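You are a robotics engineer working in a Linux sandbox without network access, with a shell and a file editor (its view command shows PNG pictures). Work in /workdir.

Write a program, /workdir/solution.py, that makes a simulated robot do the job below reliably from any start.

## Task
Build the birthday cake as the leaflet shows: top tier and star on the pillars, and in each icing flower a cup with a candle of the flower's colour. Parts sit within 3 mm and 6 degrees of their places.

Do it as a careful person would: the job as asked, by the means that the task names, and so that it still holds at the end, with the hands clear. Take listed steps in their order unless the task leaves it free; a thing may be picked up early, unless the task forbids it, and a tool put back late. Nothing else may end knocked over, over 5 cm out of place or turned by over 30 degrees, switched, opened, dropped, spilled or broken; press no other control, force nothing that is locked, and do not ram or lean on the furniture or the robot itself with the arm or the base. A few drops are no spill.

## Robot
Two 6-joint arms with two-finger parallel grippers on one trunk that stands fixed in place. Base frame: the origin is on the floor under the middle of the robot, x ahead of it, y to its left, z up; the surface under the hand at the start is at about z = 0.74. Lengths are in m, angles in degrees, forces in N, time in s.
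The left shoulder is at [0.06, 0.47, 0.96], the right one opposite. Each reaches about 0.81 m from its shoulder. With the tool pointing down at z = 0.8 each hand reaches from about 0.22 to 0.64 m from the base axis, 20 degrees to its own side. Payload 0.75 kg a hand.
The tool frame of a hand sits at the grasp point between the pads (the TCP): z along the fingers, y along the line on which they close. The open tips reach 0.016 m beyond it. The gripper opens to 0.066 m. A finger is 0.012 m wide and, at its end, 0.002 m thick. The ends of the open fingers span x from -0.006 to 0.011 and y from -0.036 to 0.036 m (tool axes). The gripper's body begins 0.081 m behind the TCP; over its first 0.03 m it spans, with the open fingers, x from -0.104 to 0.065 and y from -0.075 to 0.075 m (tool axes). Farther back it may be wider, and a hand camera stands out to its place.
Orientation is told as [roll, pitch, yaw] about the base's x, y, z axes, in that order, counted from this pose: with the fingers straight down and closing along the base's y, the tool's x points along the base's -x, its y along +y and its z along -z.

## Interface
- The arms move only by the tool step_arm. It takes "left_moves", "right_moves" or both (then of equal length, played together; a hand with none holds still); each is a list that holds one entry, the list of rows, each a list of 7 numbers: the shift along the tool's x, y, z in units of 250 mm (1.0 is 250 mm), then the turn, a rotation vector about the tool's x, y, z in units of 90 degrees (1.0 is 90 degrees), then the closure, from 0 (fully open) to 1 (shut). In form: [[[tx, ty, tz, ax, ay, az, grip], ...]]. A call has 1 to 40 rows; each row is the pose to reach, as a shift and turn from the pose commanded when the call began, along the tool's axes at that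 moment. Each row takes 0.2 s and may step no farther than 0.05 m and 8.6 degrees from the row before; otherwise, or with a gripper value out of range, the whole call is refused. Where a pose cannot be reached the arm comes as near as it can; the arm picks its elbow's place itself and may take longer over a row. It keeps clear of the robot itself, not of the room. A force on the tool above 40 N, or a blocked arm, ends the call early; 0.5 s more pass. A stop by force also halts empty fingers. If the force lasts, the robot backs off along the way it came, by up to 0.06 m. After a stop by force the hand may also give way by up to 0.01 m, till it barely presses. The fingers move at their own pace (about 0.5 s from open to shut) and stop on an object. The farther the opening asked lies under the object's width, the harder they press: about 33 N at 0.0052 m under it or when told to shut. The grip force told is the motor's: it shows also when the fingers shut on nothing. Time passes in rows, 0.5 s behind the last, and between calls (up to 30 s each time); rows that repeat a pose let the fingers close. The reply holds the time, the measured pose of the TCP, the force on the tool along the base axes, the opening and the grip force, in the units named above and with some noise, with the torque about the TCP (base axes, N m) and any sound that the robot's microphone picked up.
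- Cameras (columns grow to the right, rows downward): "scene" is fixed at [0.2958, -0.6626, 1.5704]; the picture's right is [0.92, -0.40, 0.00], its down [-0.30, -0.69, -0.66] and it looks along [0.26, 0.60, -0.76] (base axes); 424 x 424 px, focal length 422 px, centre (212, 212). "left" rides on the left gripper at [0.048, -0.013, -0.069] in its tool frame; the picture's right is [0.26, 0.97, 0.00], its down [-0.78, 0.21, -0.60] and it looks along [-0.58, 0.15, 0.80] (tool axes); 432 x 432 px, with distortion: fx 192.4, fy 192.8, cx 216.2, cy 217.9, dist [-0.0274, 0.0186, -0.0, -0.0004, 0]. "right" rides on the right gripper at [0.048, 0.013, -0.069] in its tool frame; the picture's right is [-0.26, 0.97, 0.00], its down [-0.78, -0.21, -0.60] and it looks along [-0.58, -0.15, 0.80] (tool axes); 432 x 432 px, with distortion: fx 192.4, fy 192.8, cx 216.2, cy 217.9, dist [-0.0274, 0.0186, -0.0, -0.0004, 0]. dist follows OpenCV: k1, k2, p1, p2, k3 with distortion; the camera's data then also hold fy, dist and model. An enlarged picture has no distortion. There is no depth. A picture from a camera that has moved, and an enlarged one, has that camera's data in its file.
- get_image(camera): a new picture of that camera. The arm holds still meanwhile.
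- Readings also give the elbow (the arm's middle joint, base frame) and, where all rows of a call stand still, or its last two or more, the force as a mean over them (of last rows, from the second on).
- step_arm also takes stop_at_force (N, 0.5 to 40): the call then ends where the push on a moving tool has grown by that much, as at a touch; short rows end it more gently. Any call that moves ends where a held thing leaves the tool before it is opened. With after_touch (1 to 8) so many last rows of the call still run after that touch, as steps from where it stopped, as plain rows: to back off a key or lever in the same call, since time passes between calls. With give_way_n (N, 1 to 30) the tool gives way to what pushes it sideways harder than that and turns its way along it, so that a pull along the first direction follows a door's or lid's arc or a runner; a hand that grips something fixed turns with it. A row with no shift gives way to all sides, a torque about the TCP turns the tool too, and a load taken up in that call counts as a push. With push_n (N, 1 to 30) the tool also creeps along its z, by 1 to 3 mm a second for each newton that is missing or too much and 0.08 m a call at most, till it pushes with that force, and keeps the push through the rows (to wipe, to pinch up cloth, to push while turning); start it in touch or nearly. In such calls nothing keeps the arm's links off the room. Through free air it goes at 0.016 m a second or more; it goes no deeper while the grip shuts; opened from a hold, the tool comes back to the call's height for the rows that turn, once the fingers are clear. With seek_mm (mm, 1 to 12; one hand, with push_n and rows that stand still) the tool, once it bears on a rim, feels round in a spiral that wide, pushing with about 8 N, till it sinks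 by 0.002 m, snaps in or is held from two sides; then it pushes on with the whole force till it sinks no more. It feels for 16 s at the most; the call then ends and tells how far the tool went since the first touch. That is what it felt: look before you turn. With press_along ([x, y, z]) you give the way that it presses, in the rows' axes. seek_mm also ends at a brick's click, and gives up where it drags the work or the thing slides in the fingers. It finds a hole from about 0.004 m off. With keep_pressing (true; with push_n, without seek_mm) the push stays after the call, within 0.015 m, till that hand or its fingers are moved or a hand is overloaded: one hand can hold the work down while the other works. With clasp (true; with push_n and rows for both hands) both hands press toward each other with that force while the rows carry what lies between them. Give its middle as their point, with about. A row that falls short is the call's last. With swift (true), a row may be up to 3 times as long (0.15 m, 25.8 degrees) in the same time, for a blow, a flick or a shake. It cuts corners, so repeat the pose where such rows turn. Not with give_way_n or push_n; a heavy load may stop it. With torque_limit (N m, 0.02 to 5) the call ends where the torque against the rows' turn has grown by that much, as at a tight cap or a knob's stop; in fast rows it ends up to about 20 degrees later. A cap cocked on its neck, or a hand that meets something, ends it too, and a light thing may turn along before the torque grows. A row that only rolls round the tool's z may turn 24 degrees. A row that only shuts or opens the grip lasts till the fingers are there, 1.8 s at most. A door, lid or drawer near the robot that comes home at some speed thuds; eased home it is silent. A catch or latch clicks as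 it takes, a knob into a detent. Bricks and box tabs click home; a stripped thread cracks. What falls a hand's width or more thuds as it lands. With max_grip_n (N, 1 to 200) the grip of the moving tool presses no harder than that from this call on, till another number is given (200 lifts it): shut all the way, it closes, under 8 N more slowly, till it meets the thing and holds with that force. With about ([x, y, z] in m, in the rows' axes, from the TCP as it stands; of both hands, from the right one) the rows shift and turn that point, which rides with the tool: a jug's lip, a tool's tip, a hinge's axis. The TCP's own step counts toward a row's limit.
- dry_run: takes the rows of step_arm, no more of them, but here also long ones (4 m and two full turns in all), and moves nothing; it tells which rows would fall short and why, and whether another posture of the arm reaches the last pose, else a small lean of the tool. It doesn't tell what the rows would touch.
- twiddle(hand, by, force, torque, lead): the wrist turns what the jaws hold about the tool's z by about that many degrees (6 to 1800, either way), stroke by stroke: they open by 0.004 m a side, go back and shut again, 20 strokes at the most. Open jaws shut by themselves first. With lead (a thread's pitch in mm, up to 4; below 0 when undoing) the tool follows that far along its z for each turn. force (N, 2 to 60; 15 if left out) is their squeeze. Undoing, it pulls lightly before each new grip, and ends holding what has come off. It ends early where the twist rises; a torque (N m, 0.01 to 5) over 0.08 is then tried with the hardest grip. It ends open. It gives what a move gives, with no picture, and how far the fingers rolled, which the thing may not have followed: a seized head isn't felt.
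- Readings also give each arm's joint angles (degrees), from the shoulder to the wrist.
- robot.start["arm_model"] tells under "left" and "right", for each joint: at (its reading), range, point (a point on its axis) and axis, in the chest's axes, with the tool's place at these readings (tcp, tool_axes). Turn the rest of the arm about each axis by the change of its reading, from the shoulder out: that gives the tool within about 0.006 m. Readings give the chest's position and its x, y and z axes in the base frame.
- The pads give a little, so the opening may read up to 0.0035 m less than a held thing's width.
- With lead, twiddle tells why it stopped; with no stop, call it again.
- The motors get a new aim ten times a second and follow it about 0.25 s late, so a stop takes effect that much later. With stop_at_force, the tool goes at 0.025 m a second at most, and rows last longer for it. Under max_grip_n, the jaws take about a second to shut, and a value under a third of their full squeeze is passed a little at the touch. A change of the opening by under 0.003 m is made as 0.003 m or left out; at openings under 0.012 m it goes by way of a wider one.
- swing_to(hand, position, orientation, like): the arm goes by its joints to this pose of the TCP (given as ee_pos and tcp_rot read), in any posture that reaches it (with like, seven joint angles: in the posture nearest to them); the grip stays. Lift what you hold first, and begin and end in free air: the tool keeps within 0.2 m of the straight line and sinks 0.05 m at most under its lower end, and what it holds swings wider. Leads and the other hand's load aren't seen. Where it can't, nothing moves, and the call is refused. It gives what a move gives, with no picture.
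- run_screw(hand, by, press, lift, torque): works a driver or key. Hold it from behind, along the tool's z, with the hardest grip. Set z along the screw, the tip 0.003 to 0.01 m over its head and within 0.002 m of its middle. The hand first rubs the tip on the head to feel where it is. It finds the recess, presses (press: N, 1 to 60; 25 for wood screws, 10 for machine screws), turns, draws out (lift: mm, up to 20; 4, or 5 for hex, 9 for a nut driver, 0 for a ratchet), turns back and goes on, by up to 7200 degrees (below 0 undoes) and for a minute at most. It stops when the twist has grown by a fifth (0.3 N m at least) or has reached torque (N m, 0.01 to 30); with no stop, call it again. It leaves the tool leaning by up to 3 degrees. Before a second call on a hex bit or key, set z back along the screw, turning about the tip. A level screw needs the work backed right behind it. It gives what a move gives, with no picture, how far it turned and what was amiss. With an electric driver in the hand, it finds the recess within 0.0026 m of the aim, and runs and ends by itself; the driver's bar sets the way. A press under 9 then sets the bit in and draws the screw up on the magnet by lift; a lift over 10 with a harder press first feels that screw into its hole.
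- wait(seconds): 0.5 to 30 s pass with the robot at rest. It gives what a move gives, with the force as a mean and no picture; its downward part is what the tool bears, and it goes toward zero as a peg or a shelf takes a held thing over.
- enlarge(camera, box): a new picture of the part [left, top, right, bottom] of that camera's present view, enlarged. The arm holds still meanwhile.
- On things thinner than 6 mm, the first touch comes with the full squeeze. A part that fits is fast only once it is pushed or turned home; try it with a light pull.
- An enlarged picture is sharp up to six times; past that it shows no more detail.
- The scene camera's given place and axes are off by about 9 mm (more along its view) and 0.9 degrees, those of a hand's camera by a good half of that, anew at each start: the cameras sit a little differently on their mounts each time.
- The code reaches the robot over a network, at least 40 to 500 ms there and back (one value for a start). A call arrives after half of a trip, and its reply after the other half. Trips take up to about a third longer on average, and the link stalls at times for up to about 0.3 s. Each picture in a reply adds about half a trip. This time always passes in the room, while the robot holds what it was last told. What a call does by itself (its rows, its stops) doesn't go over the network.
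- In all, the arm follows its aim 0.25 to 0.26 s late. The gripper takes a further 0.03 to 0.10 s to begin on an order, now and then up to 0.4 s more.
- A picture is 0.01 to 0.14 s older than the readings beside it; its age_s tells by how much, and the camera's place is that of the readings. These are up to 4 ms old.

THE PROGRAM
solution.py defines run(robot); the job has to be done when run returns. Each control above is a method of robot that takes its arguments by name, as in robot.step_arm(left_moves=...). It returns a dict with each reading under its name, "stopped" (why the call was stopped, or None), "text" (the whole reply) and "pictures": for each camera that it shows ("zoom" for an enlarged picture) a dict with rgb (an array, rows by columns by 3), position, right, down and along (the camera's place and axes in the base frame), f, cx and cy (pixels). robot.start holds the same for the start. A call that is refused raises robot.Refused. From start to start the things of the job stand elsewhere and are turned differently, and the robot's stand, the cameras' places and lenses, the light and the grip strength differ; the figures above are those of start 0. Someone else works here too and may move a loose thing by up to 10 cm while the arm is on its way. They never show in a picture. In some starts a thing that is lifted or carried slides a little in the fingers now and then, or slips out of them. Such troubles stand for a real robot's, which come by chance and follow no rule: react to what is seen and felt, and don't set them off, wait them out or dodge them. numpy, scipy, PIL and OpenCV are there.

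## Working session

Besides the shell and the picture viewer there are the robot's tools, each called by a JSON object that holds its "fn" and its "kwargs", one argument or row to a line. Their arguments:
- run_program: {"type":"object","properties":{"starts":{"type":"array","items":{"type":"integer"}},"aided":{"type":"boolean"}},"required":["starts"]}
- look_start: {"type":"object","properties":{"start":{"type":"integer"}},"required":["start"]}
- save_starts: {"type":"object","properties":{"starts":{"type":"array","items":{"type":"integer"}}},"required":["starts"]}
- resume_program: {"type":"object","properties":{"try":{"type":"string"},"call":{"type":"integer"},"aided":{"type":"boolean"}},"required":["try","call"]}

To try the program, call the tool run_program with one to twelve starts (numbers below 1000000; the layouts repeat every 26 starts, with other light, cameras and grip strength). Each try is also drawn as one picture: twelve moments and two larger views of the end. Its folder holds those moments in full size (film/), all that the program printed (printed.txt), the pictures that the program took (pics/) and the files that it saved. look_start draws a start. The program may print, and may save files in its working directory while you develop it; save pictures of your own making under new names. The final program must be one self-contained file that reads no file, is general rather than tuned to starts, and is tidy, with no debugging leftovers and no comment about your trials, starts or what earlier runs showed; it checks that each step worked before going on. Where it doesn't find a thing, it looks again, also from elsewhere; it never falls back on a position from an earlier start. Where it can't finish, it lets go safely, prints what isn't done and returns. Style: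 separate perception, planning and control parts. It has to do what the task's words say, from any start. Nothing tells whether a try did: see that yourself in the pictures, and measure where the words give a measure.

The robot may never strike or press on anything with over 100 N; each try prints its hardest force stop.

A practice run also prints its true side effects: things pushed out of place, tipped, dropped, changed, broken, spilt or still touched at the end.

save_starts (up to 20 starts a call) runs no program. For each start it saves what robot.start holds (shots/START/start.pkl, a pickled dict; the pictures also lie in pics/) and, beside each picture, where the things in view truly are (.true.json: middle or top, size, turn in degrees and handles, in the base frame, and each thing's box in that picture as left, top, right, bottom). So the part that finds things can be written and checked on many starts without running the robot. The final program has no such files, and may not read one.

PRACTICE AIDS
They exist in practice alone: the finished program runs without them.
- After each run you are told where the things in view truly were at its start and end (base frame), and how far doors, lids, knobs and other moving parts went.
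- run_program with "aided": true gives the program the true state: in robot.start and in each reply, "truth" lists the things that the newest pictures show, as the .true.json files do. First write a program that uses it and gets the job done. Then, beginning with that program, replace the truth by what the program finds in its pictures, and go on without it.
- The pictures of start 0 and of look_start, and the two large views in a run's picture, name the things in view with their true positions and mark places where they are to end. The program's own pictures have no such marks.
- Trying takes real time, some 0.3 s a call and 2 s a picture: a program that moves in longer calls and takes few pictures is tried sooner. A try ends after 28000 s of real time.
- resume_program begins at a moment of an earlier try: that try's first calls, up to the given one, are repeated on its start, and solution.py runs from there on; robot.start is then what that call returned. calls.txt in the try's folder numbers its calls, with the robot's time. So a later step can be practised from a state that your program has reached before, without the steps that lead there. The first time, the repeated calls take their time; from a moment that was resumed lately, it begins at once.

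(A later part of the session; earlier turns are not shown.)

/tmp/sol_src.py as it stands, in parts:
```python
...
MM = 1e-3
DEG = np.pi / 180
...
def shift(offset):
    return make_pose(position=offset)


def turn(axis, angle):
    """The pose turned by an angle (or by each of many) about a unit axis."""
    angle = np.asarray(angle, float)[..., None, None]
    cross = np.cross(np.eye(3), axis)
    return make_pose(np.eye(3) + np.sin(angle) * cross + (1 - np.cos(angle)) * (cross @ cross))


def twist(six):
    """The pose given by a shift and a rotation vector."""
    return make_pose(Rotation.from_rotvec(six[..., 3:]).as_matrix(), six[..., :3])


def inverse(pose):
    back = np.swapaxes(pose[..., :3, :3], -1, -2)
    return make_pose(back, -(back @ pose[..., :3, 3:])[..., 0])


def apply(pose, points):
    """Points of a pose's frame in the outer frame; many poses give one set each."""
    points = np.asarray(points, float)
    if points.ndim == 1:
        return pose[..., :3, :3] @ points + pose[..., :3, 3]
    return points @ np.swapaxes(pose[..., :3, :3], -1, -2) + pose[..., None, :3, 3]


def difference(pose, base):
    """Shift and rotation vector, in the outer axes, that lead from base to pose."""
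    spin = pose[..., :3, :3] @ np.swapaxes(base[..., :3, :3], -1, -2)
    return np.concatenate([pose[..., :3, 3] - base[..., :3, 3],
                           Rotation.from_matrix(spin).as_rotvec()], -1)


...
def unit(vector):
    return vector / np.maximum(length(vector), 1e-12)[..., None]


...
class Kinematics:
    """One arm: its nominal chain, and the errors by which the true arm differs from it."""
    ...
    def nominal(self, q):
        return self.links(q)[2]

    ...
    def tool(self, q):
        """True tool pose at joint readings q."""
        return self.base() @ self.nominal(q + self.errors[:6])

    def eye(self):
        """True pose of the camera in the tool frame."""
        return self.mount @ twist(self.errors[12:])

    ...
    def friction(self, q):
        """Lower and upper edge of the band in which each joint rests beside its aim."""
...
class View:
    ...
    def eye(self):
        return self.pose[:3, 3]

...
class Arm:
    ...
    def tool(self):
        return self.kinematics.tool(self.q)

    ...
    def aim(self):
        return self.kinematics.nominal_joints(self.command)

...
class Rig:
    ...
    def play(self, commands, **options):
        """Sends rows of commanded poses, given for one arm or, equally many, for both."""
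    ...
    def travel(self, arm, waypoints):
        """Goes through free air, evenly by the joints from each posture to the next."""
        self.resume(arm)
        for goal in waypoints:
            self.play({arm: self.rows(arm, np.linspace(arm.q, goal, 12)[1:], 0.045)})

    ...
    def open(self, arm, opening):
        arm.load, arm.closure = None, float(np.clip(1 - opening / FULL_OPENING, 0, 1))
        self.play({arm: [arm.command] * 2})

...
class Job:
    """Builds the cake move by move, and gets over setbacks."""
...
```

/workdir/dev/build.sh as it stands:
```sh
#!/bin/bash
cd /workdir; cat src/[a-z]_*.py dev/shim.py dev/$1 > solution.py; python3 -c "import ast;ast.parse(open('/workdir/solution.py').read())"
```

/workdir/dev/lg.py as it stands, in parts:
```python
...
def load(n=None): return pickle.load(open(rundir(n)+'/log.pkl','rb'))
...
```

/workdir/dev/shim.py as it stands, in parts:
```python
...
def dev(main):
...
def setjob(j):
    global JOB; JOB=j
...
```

View /workdir/pics/o.png

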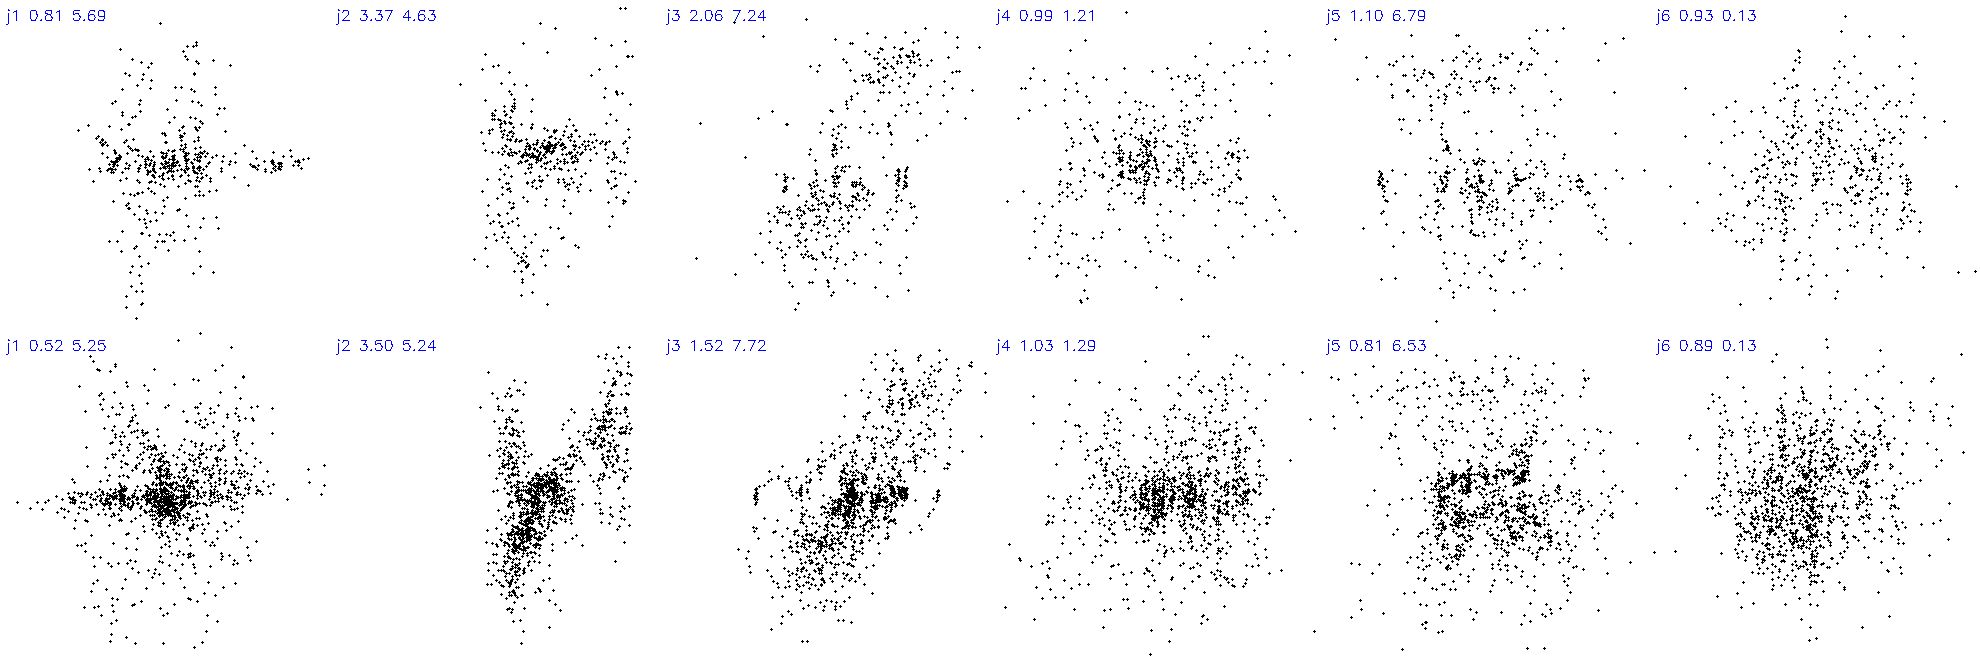

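```bash
cd /workdir/dev; cat > t43.py <<'P'
from lib import *
np.set_printoptions(precision=2,suppress=True)
S_=[o for o in pickle.load(open('seqs.pkl','rb')) if len(o[2])>10]
rows=[]
for name,hand,s in S_:
    K=Kinematics(hand); aim,q=s[:,3:9],s[:,9:15]; lo,hi=K.friction(q); dq=np.diff(q,axis=0,prepend=q[:1]); da=np.diff(aim,axis=0,prepend=aim[:1])
    res=np.where(dq>0,q-aim-lo,q-aim-hi); res[np.abs(dq)<.12*DEG]=np.nan
    idx=np.flatnonzero(np.abs(da).max(1)>0); since=0
    for a,b in zip(idx,idx[1:]):
        since=0 if s[b,2]<0 else since+1
        if s[b,2]>0 and s[a,2]>0 and np.abs(da[b]).max()<4*DEG and np.abs(da[a]).max()<6*DEG:
            rows.append(np.r_[(res[b]-res[a])/DEG,da[b]/DEG,dq[b]/DEG,dq[a]/DEG,res[a]/DEG,q[b]/DEG,s[b,2],since,da[a]/DEG])
A=np.array(rows); print(len(A))
for j in (1,2,4,3,5,0):
  for same in (1,-1):
    m=np.isfinite(A[:,j])&(A[:,12+j]*A[:,18+j]*same>0)&(np.abs(A[:,j])<1.3)
    if m.sum()<30: continue
    Xm=np.c_[A[m,6:12],A[m,24+j],np.sign(A[m,12+j])]; y=A[m,j]; c=np.linalg.lstsq(Xm,y,rcond=None)[0]
    print('j',j+1,'same' if same>0 else 'rev ',m.sum(),'sd',y.std().round(3),'mad',(1.48*np.median(np.abs(y))).round(3),'after',(y-Xm@c).std().round(3),c)
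for lo,hi in ((30,55),(55,70),(70,90),(90,150)):
    m=np.isfinite(A[:,2])&(A[:,32]>lo)&(A[:,32]<hi)&(np.abs(A[:,2])<1.5); print('elbow',lo,hi,m.sum(),A[m,2].std())
for n in (1,2,3,4):
    m=np.isfinite(A[:,2])&(A[:,36]==n)&(np.abs(A[:,2])<1.5); print('rows',n,m.sum(),A[m,2].std())
for lo,hi in ((0,3),(3,6),(6,9),(9,14),(14,30)):
    m=np.isfinite(A[:,26])&(A[:,37]>=lo)&(A[:,37]<hi)&(np.abs(A[:,26])<1.5); print('since swing',lo,hi,m.sum(),A[m,26].std())
P
python3 t43.py
```

```text
2928
j 2 same 1607 sd 0.169 mad 0.127 after 0.154 [-0.02 -0.13 -0.03 -0.02 -0.05  0.01 -0.19  0.09]
j 2 rev  37 sd 0.202 mad 0.22 after 0.146 [ 0.03  0.01 -0.03 -0.11 -0.01  0.01 -0.55 -0.06]
j 3 same 1246 sd 0.261 mad 0.199 after 0.212 [ 0.05  0.07 -0.1   0.01  0.1  -0.   -0.21  0.16]
j 3 rev  909 sd 0.303 mad 0.245 after 0.222 [ 0.03  0.03 -0.18  0.01  0.02 -0.   -0.42  0.32]
j 5 same 1269 sd 0.185 mad 0.135 after 0.162 [-0.02 -0.07 -0.07 -0.02 -0.14  0.   -0.24  0.1 ]
j 5 rev  286 sd 0.262 mad 0.198 after 0.166 [-0.1  -0.06 -0.07 -0.03 -0.33 -0.   -0.34  0.28]
j 4 same 519 sd 0.197 mad 0.142 after 0.161 [-0.08 -0.01 -0.01 -0.07 -0.01  0.03 -0.07  0.14]
j 4 rev  178 sd 0.256 mad 0.23 after 0.154 [-0.07 -0.    0.01 -0.27 -0.02 -0.03 -0.41  0.23]
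j 6 same 1043 sd 0.193 mad 0.152 after 0.168 [ 0.02  0.01  0.   -0.06  0.02 -0.12 -0.28  0.11]
j 6 rev  404 sd 0.246 mad 0.178 after 0.174 [ 0.03 -0.01  0.02 -0.04  0.02 -0.12 -0.49  0.16]
j 1 same 217 sd 0.185 mad 0.093 after 0.161 [-0.24  0.01 -0.04 -0.08 -0.06 -0.06 -0.06  0.06]
j 1 rev  63 sd 0.347 mad 0.088 after 0.069 [-0.19 -0.   -0.01 -0.01  0.    0.   -0.71  0.07]
elbow 30 55 788 0.36062435333458476
elbow 55 70 781 0.269186829594849
elbow 70 90 391 0.1962257321604893
elbow 90 150 201 0.1726931387175633
rows 1 1378 0.2699723044479174
rows 2 613 0.28097762180832786
rows 3 138 0.36296185696966593
rows 4 26 0.48851992870914157
since swing 0 3 20 0.2659492400389029
since swing 3 6 641 0.35167693120590476
since swing 6 9 850 0.29229710989209523
since swing 9 14 651 0.26132370818160633
since swing 14 30 340 0.2738625127300624
```

```bash
cd /workdir/dev; cat > x10.py <<'P'
def main(robot):
    job=Job(robot); setjob(job); rig=job.rig; a=rig.arms[1]
    rig.travel(a,[np.array([10,40,55,50,65,60])*DEG])
    out=apply(turn(Z,a.q[0]),X); side=np.cross(Z,out)
    for name,d in (('down',-Z),('out',out),('side',side),('in',-out)):
        rig.play({a:[shift(d*.005*k)@a.command for k in (1,2,3)]})
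        for i in range(24):
            q=a.q; p=a.tool[:3,3]; aim=a.aim
            rig.play({a:[shift(d*.0004)@a.command]})
            print(name,np.round((a.aim-aim)/DEG,2),np.round((a.q-q)/DEG,2),np.round((a.tool[:3,3]-p)/MM,1))
    for name,j in (('j5',4),('j1',0),('j3',2)):
        d=np.eye(6)[j]*DEG
        rig.play({a:[a.kinematics.nominal(a.aim+d*k) for k in (1,2)]})
        for i in range(16):
            q=a.q; p=a.tool[:3,3]; aim=a.aim
            rig.play({a:[a.kinematics.nominal(a.aim+d*.08)]})
            print(name,np.round((a.aim-aim)/DEG,2),np.round((a.q-q)/DEG,2),np.round((a.tool[:3,3]-p)/MM,1))
run=dev(main)
P
./build.sh x10.py
```

```text
(no output)
```

{"fn": "run_program", "kwargs": {
  "starts": [0]
}}

```text
start 0: the program ran to its end; ended at 135 s after 153 calls; force stops 0; side effects: none; picture: runs/031_start0/film.png
truly, at the start (base frame, m): iced birthday cake middle [0.54, -0.067, 0.781], turned 39.0 degrees; spiked pillar middle [0.401, -0.309, 0.789], turned -81.0 degrees; spiked pillar middle [0.46, -0.3, 0.789], turned -81.0 degrees; spiked pillar middle [0.41, -0.364, 0.789], turned -81.0 degrees; spiked pillar middle [0.469, -0.354, 0.789], turned -81.0 degrees; separator plate middle [0.579, -0.311, 0.774], turned -81.0 degrees; small top tier middle [0.477, -0.431, 0.784], turned -81.0 degrees; gold star topper middle [0.624, -0.405, 0.774], turned -81.0 degrees; pink striped candle middle [0.58, 0.315, 0.773], turned -90.0 degrees; candle cup middle [0.376, 0.154, 0.747], turned 164.0 degrees; blue striped candle middle [0.645, 0.25, 0.773], turned -90.0 degrees; candle cup middle [0.605, 0.09, 0.755], turned 145.0 degrees; yellow striped candle middle [0.58, 0.185, 0.773], turned -90.0 degrees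; candle cup middle [0.631, 0.363, 0.759], turned -16.0 degrees; pink striped candle middle [0.645, 0.185, 0.773], turned -90.0 degrees; candle cup middle [0.425, 0.39, 0.747], turned -64.0 degrees
truly, at the end (base frame, m): iced birthday cake middle [0.54, -0.067, 0.781], turned 39.0 degrees; spiked pillar middle [0.401, -0.309, 0.789], turned -81.0 degrees; spiked pillar middle [0.46, -0.3, 0.789], turned -81.0 degrees; spiked pillar middle [0.41, -0.364, 0.789], turned -81.0 degrees; spiked pillar middle [0.469, -0.354, 0.789], turned -81.0 degrees; separator plate middle [0.579, -0.311, 0.774], turned -81.0 degrees; small top tier middle [0.477, -0.431, 0.784], turned -81.0 degrees; gold star topper middle [0.624, -0.405, 0.774], turned -81.0 degrees; candle cup middle [0.693, 0.285, 0.747], turned 159.0 degrees; pink striped candle middle [0.58, 0.315, 0.773], turned -90.0 degrees; candle cup middle [0.376, 0.154, 0.747], turned 164.0 degrees; blue striped candle middle [0.645, 0.25, 0.773], turned -90.0 degrees; candle cup middle [0.605, 0.09, 0.755], turned 145.0 degrees; yellow striped candle middle [0.58, 0.185, 0.773], turned -90.0 degrees; candle cup middle [0.631, 0.363, 0.759], turned -16.0 degrees; pink striped candle middle [0.645, 0.185, 0.773], turned -90.0 degrees

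calls 153 pics 0 sim 134 real 61 in calls 60
```

```bash
cd /workdir; cat runs/031_start0/full.txt | sed 's/-0\. /0.  /g' | cut -c1-130
```

```text
down [ 0.    0.01  0.06  0.03 -0.04 -0.06] [-0.03  0.03  0.27  0.08 -0.04 -0.12] [-0.5 -0.3 -1.9]
down [ 0.    0.01  0.06  0.03 -0.04 -0.06] [-0.05 -0.01  0.11  0.04 -0.06 -0.16] [ 0.1 -0.5 -0.5]
down [ 0.    0.01  0.05  0.03 -0.04 -0.06] [ 0.01  0.01  0.06  0.04  0.02 -0.03] [-0.3  0.1 -0.5]
down [ 0.    0.01  0.05  0.03 -0.04 -0.06] [-0.01  0.01  0.03 0.    -0.03  0.02] [ 0.1 -0.1 -0.3]
down [ 0.    0.01  0.05  0.03 -0.04 -0.06] [-0.01  0.04 -0.04 -0.01  0.03 0.   ] [ 0.1 -0.1 -0.3]
down [ 0.    0.01  0.05  0.03 -0.04 -0.06] [-0.02  0.01  0.05  0.05 -0.02 0.   ] [ 0.  -0.1 -0.3]
down [ 0.    0.01  0.05  0.03 -0.04 -0.06] [ 0.    0.01  0.04 -0.02 -0.07 -0.09] [ 0.1 -0.1 -0.4]
down [ 0.    0.01  0.05  0.03 -0.04 -0.06] [-0.03  0.01  0.03  0.02 -0.04 -0.02] [ 0.2 -0.3 -0.2]
down [ 0.    0.01  0.05  0.03 -0.04 -0.06] [0.     0.01  0.05  0.07 -0.05 -0.09] [ 0.1  0.  -0.3]
down [ 0.    0.01  0.05  0.03 -0.04 -0.06] [0.     0.01  0.09  0.04 -0.01 -0.01] [-0.2  0.  -0.6]
down [ 0.    0.01  0.05  0.03 -0.04 -0.06] [-0.01  0.02  0.02  0.02 0.    -0.07] [ 0.  -0.1 -0.3]
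down [ 0.    0.01  0.05  0.03 -0.04 -0.06] [ 0.03 -0.02  0.09  0.01 -0.08 -0.02] [-0.1  0.2 -0.3]
down [ 0.    0.01  0.05  0.03 -0.04 -0.06] [-0.02  0.04  0.01  0.07  0.01 -0.09] [ 0.1 -0.1 -0.3]
down [ 0.    0.01  0.05  0.03 -0.04 -0.06] [0.     0.02  0.04  0.01 -0.09  0.01] [ 0.2 -0.1 -0.4]
down [ 0.    0.01  0.05  0.03 -0.04 -0.06] [ 0.    0.02  0.03  0.01 -0.03 -0.1 ] [ 0.   0.  -0.4]
down [ 0.    0.01  0.05  0.03 -0.04 -0.06] [-0.03 -0.06  0.11 0.    -0.01  0.  ] [-0.2 -0.4 -0.1]
down [ 0.    0.01  0.05  0.03 -0.04 -0.06] [ 0.    0.03  0.01 0.    -0.01 -0.01] [ 0.   0.  -0.4]
down [ 0.    0.01  0.05  0.03 -0.04 -0.06] [0.     0.02  0.14  0.09 -0.09 -0.18] [-0.1  0.  -0.9]
down [ 0.    0.01  0.05  0.03 -0.04 -0.06] [-0.01 -0.01  0.06  0.   -0.03 -0.02] [0.   -0.1 -0.3]
down [ 0.    0.01  0.05  0.03 -0.04 -0.06] [ 0.01  0.05 -0.05 -0.03 -0.01  0.06] [ 0.1  0.1 -0.3]
down [ 0.    0.01  0.05  0.03 -0.04 -0.06] [-0.02 0.     0.13  0.11 -0.11 -0.17] [ 0.1 -0.1 -0.5]
down [ 0.    0.01  0.05  0.03 -0.04 -0.06] [ 0.01  0.02  0.02 0.    0.    -0.01] [-0.1  0.1 -0.3]
down [ 0.    0.01  0.05  0.03 -0.04 -0.06] [-0.01  0.    0.08  0.03 -0.04  0.03] [-0.1 -0.1 -0.5]
down [ 0.    0.01  0.05  0.03 -0.04 -0.06] [-0.01  0.    0.15  0.08 -0.09 -0.29] [-0.1 -0.1 -0.8]
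out [ 0.    0.12 -0.22 -0.04  0.06  0.09] [ 0.03  0.35 -0.55 -0.05  0.12  0.11] [ 1.1  0.5 -0.4]
out [ 0.    0.12 -0.22 -0.04  0.06  0.09] [-0.01  0.31 -0.44 -0.05  0.14  0.15] [ 0.8  0.1 -0.8]
out [ 0.    0.12 -0.22 -0.04  0.06  0.09] [0.     0.01 -0.11 -0.07  0.02  0.1 ] [ 0.3 -0.1  0.4]
out [ 0.    0.12 -0.22 -0.04  0.06  0.09] [-0.01  0.05 -0.1   0.    0.03  0.02] [0.2 0.  0.2]
out [ 0.    0.12 -0.22 -0.04  0.07  0.09] [-0.01  0.11 -0.11 0.     0.05 0.   ] [ 0.2 0.   -0.5]
out [ 0.    0.12 -0.23 -0.04  0.07  0.09] [0.     0.01 -0.02  0.   -0.02  0.  ] [ 0.1 0.    0.1]
out [ 0.    0.12 -0.23 -0.04  0.07  0.09] [ 0.    0.38 -0.7  -0.11  0.11  0.32] [1.6 0.2 0.1]
out [ 0.    0.12 -0.23 -0.04  0.07  0.09] [-0.01  0.33 -0.57 -0.1   0.19  0.2 ] [ 1.   0.1 -0.4]
out [ 0.    0.12 -0.23 -0.04  0.07  0.09] [ 0.01  0.04 -0.08 -0.01  0.04 -0.01] [0.1 0.1 0.1]
out [ 0.    0.12 -0.23 -0.04  0.07  0.09] [ 0.02  0.31 -0.65 -0.1   0.24  0.41] [0.9 0.4 0.5]
out [ 0.    0.13 -0.23 -0.04  0.07  0.09] [0.     0.05 -0.08 0.     0.04  0.01] [ 0.1  0.  0.  ]
out [ 0.    0.13 -0.23 -0.04  0.07  0.09] [-0.01  0.1  -0.04 -0.01  0.04 -0.02] [ 0.1 -0.1 -0.9]
out [ 0.    0.13 -0.24 -0.04  0.07  0.09] [0.     0.   -0.01  0.   -0.01  0.  ] [ 0.1 0.    0.1]
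out [ 0.    0.13 -0.24 -0.04  0.07  0.09] [ 0.01  0.01 -0.09 -0.07  0.02  0.09] [0.1 0.  0.2]
out [ 0.    0.13 -0.24 -0.04  0.07  0.09] [-0.01  0.1  -0.06  0.01  0.02 -0.02] [ 0.1 0.   -0.7]
out [ 0.    0.13 -0.24 -0.04  0.07  0.09] [ 0.01  0.24 -0.46 -0.04  0.06  0.19] [1.  0.2 0.2]
out [ 0.    0.13 -0.24 -0.04  0.07  0.09] [0.     0.28 -0.6  -0.09  0.2   0.23] [0.9 0.2 0.5]
out [ 0.    0.13 -0.24 -0.04  0.07  0.1 ] [0.     0.01 -0.01  0.   -0.01  0.  ] [ 0.1 0.   0.  ]
out [ 0.    0.13 -0.24 -0.04  0.07  0.1 ] [ 0.    0.01  0.   0.    0.    0.   ] [ 0.   0.  -0.1]
out [ 0.    0.13 -0.25 -0.04  0.07  0.1 ] [ 0.02  0.34 -0.53 -0.08  0.11  0.19] [ 1.   0.3 -0.5]
out [ 0.    0.13 -0.25 -0.04  0.07  0.1 ] [0.     0.03 -0.06  0.01 0.     0.01] [0.2 0.  0.1]
out [ 0.    0.13 -0.25 -0.04  0.07  0.1 ] [-0.01  0.08 -0.07 -0.01  0.05 -0.01] [ 0.1 0.   -0.5]
out [ 0.    0.13 -0.25 -0.04  0.08  0.1 ] [-0.01  0.3  -0.62 -0.09  0.16  0.23] [1.2 0.1 0.4]
out [ 0.    0.14 -0.25 -0.04  0.08  0.1 ] [ 0.01  0.01 -0.05 -0.03  0.02 -0.01] [0.  0.  0.1]
side [ 0.04  0.   -0.01 -0.01 -0.03  0.03] [ 0.03  0.02 -0.07 -0.03 0.     0.15] [0.  0.3 0.1]
side [ 0.04  0.   -0.01 -0.01 -0.03  0.03] [ 0.11  0.14 -0.33 -0.15  0.01  0.24] [0.3 1.  0.2]
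side [ 0.04  0.   -0.01 -0.01 -0.03  0.03] [ 0.01 0.    -0.02  0.   -0.01  0.01] [0.  0.1 0.2]
side [ 0.04  0.   -0.01 -0.01 -0.03  0.03] [ 0.01  0.03 -0.07 0.     0.01  0.02] [0.1 0.1 0.1]
side [ 0.04  0.   -0.01 -0.01 -0.03  0.03] [ 0.08  0.03 -0.03  0.02 -0.06 -0.01] [-0.1  0.9 -0.1]
side [ 0.04  0.   -0.01 -0.01 -0.03  0.03] [ 0.09 -0.02 -0.01 -0.08 -0.09  0.14] [-0.1  0.8  0.2]
side [ 0.04  0.   -0.01 -0.01 -0.03  0.03] [0.     0.02 -0.02  0.02 -0.01 0.   ] [ 0.1  0.  0.  ]
side [ 0.04  0.   -0.01 -0.01 -0.03  0.03] [ 0.06  0.03 -0.04 -0.01 -0.02 -0.01] [-0.1  0.7 -0.1]
side [ 0.04  0.   -0.01 -0.01 -0.03  0.03] [ 0.01  0.01 0.     0.   -0.01 0.   ] [0.    0.1 -0.1]
side [ 0.04  0.   -0.01 -0.01 -0.03  0.03] [ 0.01  0.01 0.     0.   -0.01 0.   ] [0.    0.1 -0.1]
side [ 0.04  0.   -0.01 -0.01 -0.03  0.03] [ 0.07  0.02 -0.03  0.   -0.05  0.02] [-0.1  0.8 0.  ]
side [ 0.04  0.   -0.01 -0.01 -0.03  0.03] [ 0.07 -0.03  0.02 -0.01 -0.05  0.08] [-0.2  0.7  0.2]
side [ 0.04  0.   -0.01 -0.01 -0.03  0.03] [ 0.02  0.01  0.   -0.01 -0.01  0.  ] [0.    0.1 -0.1]
side [ 0.04  0.   -0.01 -0.01 -0.03  0.03] [ 0.08  0.02  0.02  0.01 -0.09  0.01] [-0.1  0.8 -0.3]
side [ 0.04  0.   -0.01 -0.01 -0.03  0.03] [ 0.09  0.05 -0.06 -0.01 -0.04  0.09] [-0.1  1.  -0.1]
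side [ 0.04  0.   -0.01 -0.01 -0.03  0.03] [ 0.02  0.02 -0.06 -0.05  0.01 -0.01] [0.1 0.1 0. ]
side [ 0.04  0.   -0.01 -0.01 -0.03  0.03] [ 0.01  0.01  0.02  0.   -0.06 0.   ] [ 0.1  0.1 -0.1]
side [ 0.04  0.   -0.01 -0.01 -0.03  0.03] [ 0.09 -0.01  0.06  0.03 -0.22 -0.03] [0.2 0.9 0. ]
side [ 0.04  0.   -0.01 -0.01 -0.03  0.03] [ 0.01  0.01  0.02 -0.02 0.     0.03] [-0.1  0.1 -0.3]
side [ 0.04  0.   -0.01 -0.01 -0.03  0.03] [ 0.01  0.02  0.   0.    -0.01 0.   ] [0.    0.1 -0.2]
side [ 0.04  0.   -0.01 -0.01 -0.03  0.03] [0.02 0.   0.   0.01 0.01 0.12] [-0.1  0.2 0.  ]
side [ 0.04  0.01 -0.01 -0.01 -0.03  0.03] [ 0.01  0.    0.    0.02 -0.03 0.   ] [0.1 0.1 0. ]
side [ 0.04  0.01 -0.01 -0.01 -0.03  0.03] [ 0.03  0.05 -0.1  -0.03  0.06  0.08] [-0.1  0.3 0.  ]
side [ 0.04  0.01 -0.01 -0.01 -0.03  0.03] [ 0.11  0.01 -0.02  0.01 -0.02  0.01] [-0.4  1.2  0.1]
in [ 0.   -0.11  0.2   0.04 -0.06 -0.08] [-0.01 -0.27  0.42  0.11 -0.1  -0.18] [-0.9 -0.2  0.5]
in [ 0.   -0.11  0.2   0.04 -0.06 -0.08] [ 0.01 -0.01 -0.02 -0.02  0.    0.07] [0.    0.1  0.2]
in [ 0.   -0.11  0.2   0.04 -0.06 -0.08] [0.    -0.04  0.04  0.01 0.    -0.05] [-0.1 0.    0.2]
in [ 0.   -0.11  0.2   0.04 -0.06 -0.08] [ 0.02 -0.05  0.08  0.01 -0.07 -0.01] [-0.1  0.1  0.1]
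in [ 0.   -0.11  0.2   0.04 -0.06 -0.08] [-0.01 -0.11  0.16 -0.02 -0.01 -0.12] [-0.4 -0.2  0.2]
in [ 0.   -0.11  0.2   0.04 -0.06 -0.08] [-0.01 -0.03  0.04  0.03  0.01  0.02] [-0.1 0.    0.1]
in [ 0.   -0.11  0.2   0.04 -0.06 -0.08] [ 0.01 -0.16  0.29  0.08 -0.02 -0.11] [-0.8  0.  0.  ]
in [ 0.   -0.11  0.2   0.04 -0.06 -0.08] [0.    -0.07  0.09  0.   -0.02 -0.01] [-0.2 -0.1  0.2]
in [ 0.   -0.11  0.2   0.04 -0.06 -0.08] [ 0.01 -0.21  0.32  0.06 -0.05 -0.1 ] [-0.8  0.   0.4]
in [ 0.   -0.11  0.2   0.04 -0.06 -0.08] [ 0.   -0.04  0.06  0.01 -0.02 -0.01] [-0.1 0.    0.1]
in [ 0.   -0.11  0.2   0.04 -0.06 -0.08] [ 0.   -0.19  0.33  0.04 -0.11 -0.11] [-0.6 -0.2  0. ]
in [ 0.   -0.11  0.19  0.04 -0.06 -0.08] [ 0.01 -0.07  0.09  0.   -0.02 -0.01] [-0.2 0.    0.1]
in [ 0.   -0.11  0.19  0.04 -0.06 -0.08] [ 0.   -0.01  0.01 0.     0.01  0.  ] [-0.1  0.   0.1]
in [ 0.   -0.11  0.19  0.04 -0.06 -0.08] [ 0.02 -0.12  0.4   0.11 -0.23 -0.27] [-0.5 0.   -0.9]
in [ 0.   -0.11  0.19  0.04 -0.06 -0.08] [ 0.   -0.05  0.06  0.01 -0.01 0.   ] [-0.1 0.    0.2]
in [ 0.   -0.11  0.19  0.04 -0.06 -0.08] [-0.02 -0.22  0.3   0.07 -0.01 -0.1 ] [-0.8 -0.3  0.6]
in [ 0.   -0.11  0.19  0.04 -0.05 -0.08] [ 0.01 -0.03  0.03 0.    -0.03  0.  ] [0.    0.   0.2]
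in [ 0.   -0.1   0.19  0.04 -0.05 -0.08] [ 0.03 -0.19  0.28 -0.01 -0.01 -0.02] [-0.9  0.1  0.2]
in [ 0.   -0.1   0.19  0.04 -0.05 -0.08] [ 0.   -0.03  0.03 -0.01 0.     0.  ] [-0.1 0.    0.1]
in [ 0.   -0.1   0.19  0.04 -0.05 -0.07] [-0.02 -0.19  0.46  0.18 -0.2  -0.24] [-0.6 -0.3 -0.4]
in [ 0.   -0.1   0.19  0.04 -0.05 -0.07] [ 0.   -0.04  0.03 -0.01  0.    0.01] [-0.1 0.    0.2]
in [ 0.   -0.1   0.19  0.04 -0.05 -0.07] [ 0.   -0.16  0.07  0.    0.   -0.08] [-0.2 0.    1.4]
in [ 0.   -0.1   0.19  0.04 -0.05 -0.07] [ 0.   -0.26  0.5   0.12 -0.08 -0.18] [-1.3 -0.1 -0.1]
in [ 0.   -0.1   0.19  0.04 -0.05 -0.07] [ 0.   -0.01  0.01 0.     0.01  0.  ] [-0.1  0.   0.1]
j5 [0.   0.   0.   0.   0.08 0.  ] [ 0.01 -0.03  0.02  0.03  0.33  0.03] [-1.2  0.3  0.1]
j5 [0.   0.   0.   0.   0.08 0.  ] [0.    -0.03  0.02  0.07  0.02 -0.13] [-0.1  0.1  0.3]
j5 [0.   0.   0.   0.   0.08 0.  ] [ 0.   -0.05  0.05  0.01 -0.01 0.   ] [-0.1 0.    0.2]
j5 [0.   0.   0.   0.   0.08 0.  ] [ 0.01 -0.01 -0.1  -0.39  0.77  0.31] [-2.4 -0.2 -0.5]
j5 [ 0.    0.    0.   0.     0.08  0.  ] [ 0.01 -0.03 -0.01  0.    0.01  0.01] [0.    0.1  0.4]
j5 [0.   0.   0.   0.   0.08 0.  ] [ 0.   -0.02 -0.03  0.02 -0.03  0.01] [0.2 0.1 0.4]
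j5 [0.   0.   0.   0.   0.08 0.  ] [ 0.02 -0.04 0.    -0.05  0.   -0.03] [-0.1  0.1  0.3]
j5 [0.   0.   0.   0.   0.08 0.  ] [ 0.01 -0.02 -0.01  0.    0.    0.01] [0.    0.1  0.3]
j5 [ 0.    0.    0.    0.    0.08 0.   ] [-0.02  0.01 -0.17  0.03  0.46  0.01] [-1.   0.2  0.9]
j5 [ 0.    0.    0.    0.    0.08 0.   ] [-0.01 -0.03 0.     0.07 -0.02 -0.01] [0.1 0.  0.5]
j5 [0.   0.   0.   0.   0.08 0.  ] [ 0.02  0.01 -0.06 -0.05  0.04 -0.03] [0.    0.1  0.1]
j5 [ 0.    0.    0.   0.     0.08  0.  ] [-0.01 -0.07  0.09  0.13 -0.06 -0.17] [0.    0.1  0.5]
j5 [ 0.    0.    0.    0.    0.08 0.   ] [ 0.02 -0.02 -0.01  0.01 0.     0.01] [0.    0.2  0.3]
j5 [0.   0.   0.   0.   0.08 0.  ] [0.    -0.01 0.     0.    0.    0.  ] [0.    0.   0.1]
j5 [0.   0.   0.   0.   0.08 0.  ] [ 0.   -0.02 -0.01 0.     0.04 -0.02] [-0.1  0.   0.2]
j5 [0.   0.   0.   0.   0.08 0.  ] [0.    -0.01 -0.01 -0.1   0.28 0.   ] [-0.9 -0.1 -0.2]
j1 [ 0.08  0.    0.    0.   0.     0.  ] [ 0.02 -0.03  0.01  0.18  0.01 -0.19] [-0.1  0.5  0.7]
j1 [ 0.08  0.    0.    0.   0.     0.  ] [ 0.    0.   -0.04  0.    0.05  0.01] [-0.1  0.1  0.2]
j1 [ 0.08  0.    0.    0.    0.   0.   ] [ 0.11 -0.04  0.01 0.    -0.01  0.01] [-0.6  1.1  0.3]
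j1 [0.08 0.   0.   0.   0.   0.  ] [ 0.01 -0.03  0.04  0.01  0.   -0.03] [-0.2  0.1  0.1]
j1 [ 0.08  0.   0.     0.    0.   0.   ] [ 0.1  -0.01  0.04 0.    -0.04 -0.01] [-0.5  0.9 -0.1]
j1 [ 0.08  0.    0.    0.   0.    0.   ] [ 0.15 -0.01 -0.01  0.03 -0.04  0.02] [-0.6  1.5  0.3]
j1 [ 0.08  0.    0.    0.   0.    0.   ] [ 0.05 -0.03 -0.7  -0.34  0.8   0.69] [-0.9  0.6  3.6]
j1 [ 0.08 0.     0.    0.   0.    0.   ] [ 0.07 -0.02 -0.01  0.1  -0.37 -0.22] [0.9 0.8 0.7]
j1 [ 0.08  0.    0.    0.    0.   0.   ] [ 0.13 -0.01  0.03  0.1  -0.15 -0.07] [-0.3  1.4  0.2]
j1 [ 0.08  0.   0.     0.    0.   0.   ] [0.05 0.01 0.01 0.02 0.12 0.  ] [-0.7  0.6 -0.2]
j1 [ 0.08  0.    0.    0.   0.    0.   ] [ 0.02 -0.03  0.   -0.04 -0.01 -0.01] [-0.1  0.1  0.2]
j1 [ 0.08  0.   0.     0.    0.    0.  ] [ 0.11 -0.02 -0.03  0.01  0.06 -0.01] [-0.7  1.1  0.4]
j1 [ 0.08  0.   0.     0.    0.    0.  ] [ 0.17  0.   -0.01  0.01  0.01 -0.01] [-0.9  1.7  0. ]
j1 [ 0.08  0.    0.    0.   0.    0.   ] [ 0.02 -0.01  0.02 -0.01 -0.06  0.  ] [ 0.   0.2 0.  ]
j1 [ 0.08  0.   0.    0.     0.    0.  ] [ 0.15 -0.03  0.02  0.   -0.03  0.02] [-0.7  1.4  0.2]
j1 [ 0.08 0.     0.    0.   0.    0.   ] [ 0.04 -0.04  0.07  0.   -0.09 0.   ] [-0.1  0.3 0.  ]
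j3 [ 0.   0.     0.08  0.    0.    0.  ] [0.    -0.02  0.06 -0.01  0.01 -0.01] [-0.2 -0.1 -0.2]
j3 [ 0.    0.    0.08  0.   0.    0.   ] [ 0.03 0.     0.09 -0.07 -0.04  0.06] [-0.3  0.  -0.7]
j3 [ 0.    0.    0.08 0.     0.    0.  ] [0.    -0.02  0.08  0.04 0.    0.   ] [-0.2 0.   -0.2]
j3 [ 0.    0.    0.08  0.   0.    0.   ] [-0.01 -0.02  0.13 -0.14  0.04  0.07] [-0.5 -0.5 -1. ]
j3 [ 0.   0.     0.08  0.   0.    0.   ] [0.    -0.01  0.03 -0.01  0.02 -0.01] [-0.1 -0.1 -0.1]
j3 [ 0.    0.    0.08 0.     0.    0.  ] [0.    -0.04  0.29 0.    0.     0.01] [-0.9 -0.3 -1.4]
j3 [ 0.   0.     0.08 0.     0.    0.  ] [ 0.   -0.01  0.02 0.     0.01 0.   ] [-0.1  0.  -0.1]
j3 [ 0.   0.     0.08  0.   0.    0.   ] [ 0.    0.03  0.   -0.18  0.07  0.34] [-0.2 -0.3 -0.8]
j3 [ 0.   0.     0.08 0.     0.    0.  ] [ 0.   -0.01  0.01 0.     0.01 0.   ] [-0.1  0.   0. ]
j3 [ 0.   0.     0.08  0.   0.    0.   ] [ 0.   -0.02  0.05  0.01 -0.03 -0.01] [-0.1 0.   0.  ]
j3 [ 0.    0.    0.08  0.   0.    0.   ] [ 0.01 -0.02  0.33  0.    0.03 -0.1 ] [-1.2 -0.2 -1.9]
j3 [ 0.    0.    0.08  0.   0.    0.   ] [-0.01 -0.03  0.06  0.15 0.    -0.02] [-0.2  0.2  0.3]
j3 [0.   0.   0.08 0.   0.   0.  ] [ 0.    0.    0.01 0.     0.   0.   ] [-0.1  0.  -0.1]
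j3 [ 0.   0.     0.08  0.    0.   0.   ] [0.     0.    0.02  0.07  0.02 -0.08] [-0.2  0.1  0. ]
j3 [ 0.   0.     0.08  0.   0.    0.   ] [ 0.01  0.02  0.12 -0.12  0.04  0.09] [-0.6 -0.3 -1.3]
j3 [ 0.    0.    0.08 0.     0.    0.  ] [ 0.   -0.03  0.04 -0.01 -0.01 0.   ] [-0.1 0.    0. ]
```

```bash
cd /workdir/dev; cat > x10.py <<'P'
def main(robot):
    job=Job(robot); setjob(job); rig=job.rig; a=rig.arms[1]
    rig.travel(a,[np.array([0,25,85,0,70,0])*DEG])
    def series(name,six,n,rows=1):
        six=np.array(six,float)*np.repeat([MM,DEG],3); u=unit(six)
        rig.play({a:[a.command@twist(u*(.003 if six[:3].any() else 1.5*DEG)*k) for k in (1,2)]}); out=[]
        for i in range(n):
            T=a.tool; rig.play({a:[a.command@twist(six)]*rows})
            d=difference(inverse(T)@a.tool,np.eye(4)); out.append(d@u/(MM if six[:3].any() else DEG))
        print(name,' '.join(f'{v:.2f}' for v in out),'mean',np.mean(out).round(3))
    series('y .25',[0,.25,0,0,0,0],30)
    series('y .5',[0,.5,0,0,0,0],20)
    series('y -1',[0,-1,0,0,0,0],20)
    series('y -1.3',[0,-1.3,0,0,0,0],20)
    series('y 2.5',[0,2.5,0,0,0,0],12)
    series('y -.25 x3',[0,-.25,0,0,0,0],24,3)
    series('rz .15',[0,0,0,0,0,.15],30)
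    series('rz -.9',[0,0,0,0,0,-.9],14)
    series('x .25',[.25,0,0,0,0,0],30)
run=dev(main)
P
./build.sh x10.py
```

```text
(no output)
```

{"fn": "run_program", "kwargs": {
  "starts": [0]
}}

```text
start 0: the program ran to its end; ended at 193 s after 211 calls; force stops 0; side effects: none; picture: runs/032_start0/film.png
truly, at the start (base frame, m): iced birthday cake middle [0.54, -0.067, 0.781], turned 39.0 degrees; spiked pillar middle [0.401, -0.309, 0.789], turned -81.0 degrees; spiked pillar middle [0.46, -0.3, 0.789], turned -81.0 degrees; spiked pillar middle [0.41, -0.364, 0.789], turned -81.0 degrees; spiked pillar middle [0.469, -0.354, 0.789], turned -81.0 degrees; separator plate middle [0.579, -0.311, 0.774], turned -81.0 degrees; small top tier middle [0.477, -0.431, 0.784], turned -81.0 degrees; gold star topper middle [0.624, -0.405, 0.774], turned -81.0 degrees; pink striped candle middle [0.58, 0.315, 0.773], turned -90.0 degrees; candle cup middle [0.376, 0.154, 0.747], turned 164.0 degrees; blue striped candle middle [0.645, 0.25, 0.773], turned -90.0 degrees; candle cup middle [0.605, 0.09, 0.755], turned 145.0 degrees; yellow striped candle middle [0.58, 0.185, 0.773], turned -90.0 degrees; candle cup middle [0.631, 0.363, 0.759], turned -16.0 degrees; pink striped candle middle [0.645, 0.185, 0.773], turned -90.0 degrees; candle cup middle [0.425, 0.39, 0.747], turned -64.0 degrees
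truly, at the end (base frame, m): iced birthday cake middle [0.54, -0.067, 0.781], turned 39.0 degrees; spiked pillar middle [0.41, -0.364, 0.789], turned -81.0 degrees; spiked pillar middle [0.469, -0.354, 0.789], turned -81.0 degrees; separator plate middle [0.579, -0.311, 0.774], turned -81.0 degrees; small top tier middle [0.477, -0.431, 0.784], turned -81.0 degrees; gold star topper middle [0.624, -0.405, 0.774], turned -81.0 degrees; pink striped candle middle [0.58, 0.315, 0.773], turned -90.0 degrees; candle cup middle [0.376, 0.154, 0.747], turned 164.0 degrees; blue striped candle middle [0.645, 0.25, 0.773], turned -90.0 degrees; candle cup middle [0.605, 0.09, 0.755], turned 145.0 degrees; yellow striped candle middle [0.58, 0.185, 0.773], turned -90.0 degrees; candle cup middle [0.631, 0.363, 0.759], turned -16.0 degrees; pink striped candle middle [0.645, 0.185, 0.773], turned -90.0 degrees; candle cup middle [0.425, 0.39, 0.747], turned -64.0 degrees; blue striped candle middle [0.58, 0.25, 0.773], turned -90.0 degrees; candle cup middle [0.436, 0.132, 0.747], turned -83.0 degrees

calls 211 pics 0 sim 192 real 94 in calls 93
```

```bash
cd /workdir; cat runs/032_start0/full.txt
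```

```text
y .25 0.32 0.09 0.00 0.80 0.00 0.11 0.62 0.09 0.80 0.09 0.00 0.09 0.18 0.09 0.05 0.66 0.09 0.17 0.09 0.36 0.09 0.05 0.57 -0.00 0.11 0.48 0.02 0.71 0.00 0.09 mean 0.228
y .5 0.46 0.62 0.09 0.60 0.71 0.11 0.80 0.18 0.91 0.14 0.75 0.48 0.73 -0.00 0.98 0.80 0.07 0.05 0.68 0.23 mean 0.47
y -1 1.67 1.07 0.88 0.89 1.25 0.89 1.22 1.42 0.77 1.22 1.51 0.27 0.35 1.07 1.33 1.07 0.80 1.42 0.80 1.16 mean 1.053
y -1.3 0.80 1.42 1.37 1.13 1.19 1.21 1.87 0.80 1.93 1.51 1.07 1.51 1.28 1.22 1.07 1.33 1.16 1.33 1.83 1.35 mean 1.319
y 2.5 1.99 2.40 2.22 3.00 3.24 2.25 2.46 2.31 2.11 2.70 2.82 3.20 mean 2.557
y -.25 x3 0.09 0.18 0.44 0.09 1.37 0.53 0.09 0.09 0.71 0.09 0.09 0.14 0.57 0.09 0.14 0.09 0.11 0.09 0.18 0.69 0.09 0.62 0.09 0.09 mean 0.282
rz .15 0.00 0.19 0.21 0.08 0.30 0.00 0.20 0.30 0.02 0.20 0.00 0.24 0.00 0.25 0.26 0.00 0.24 0.00 0.20 0.25 0.04 0.40 0.00 0.30 0.06 0.20 0.01 0.41 0.00 0.29 mean 0.156
rz -.9 0.75 1.06 0.80 1.00 0.82 1.05 0.80 0.80 1.10 0.84 0.71 0.95 1.04 0.85 mean 0.898
x .25 0.16 0.16 0.09 0.67 0.81 0.08 0.22 0.10 0.08 0.15 -0.23 0.79 0.08 0.89 0.26 0.67 0.12 0.15 0.15 0.78 0.11 0.13 0.08 0.63 0.23 0.07 0.57 0.22 0.13 0.14 mean 0.283
```

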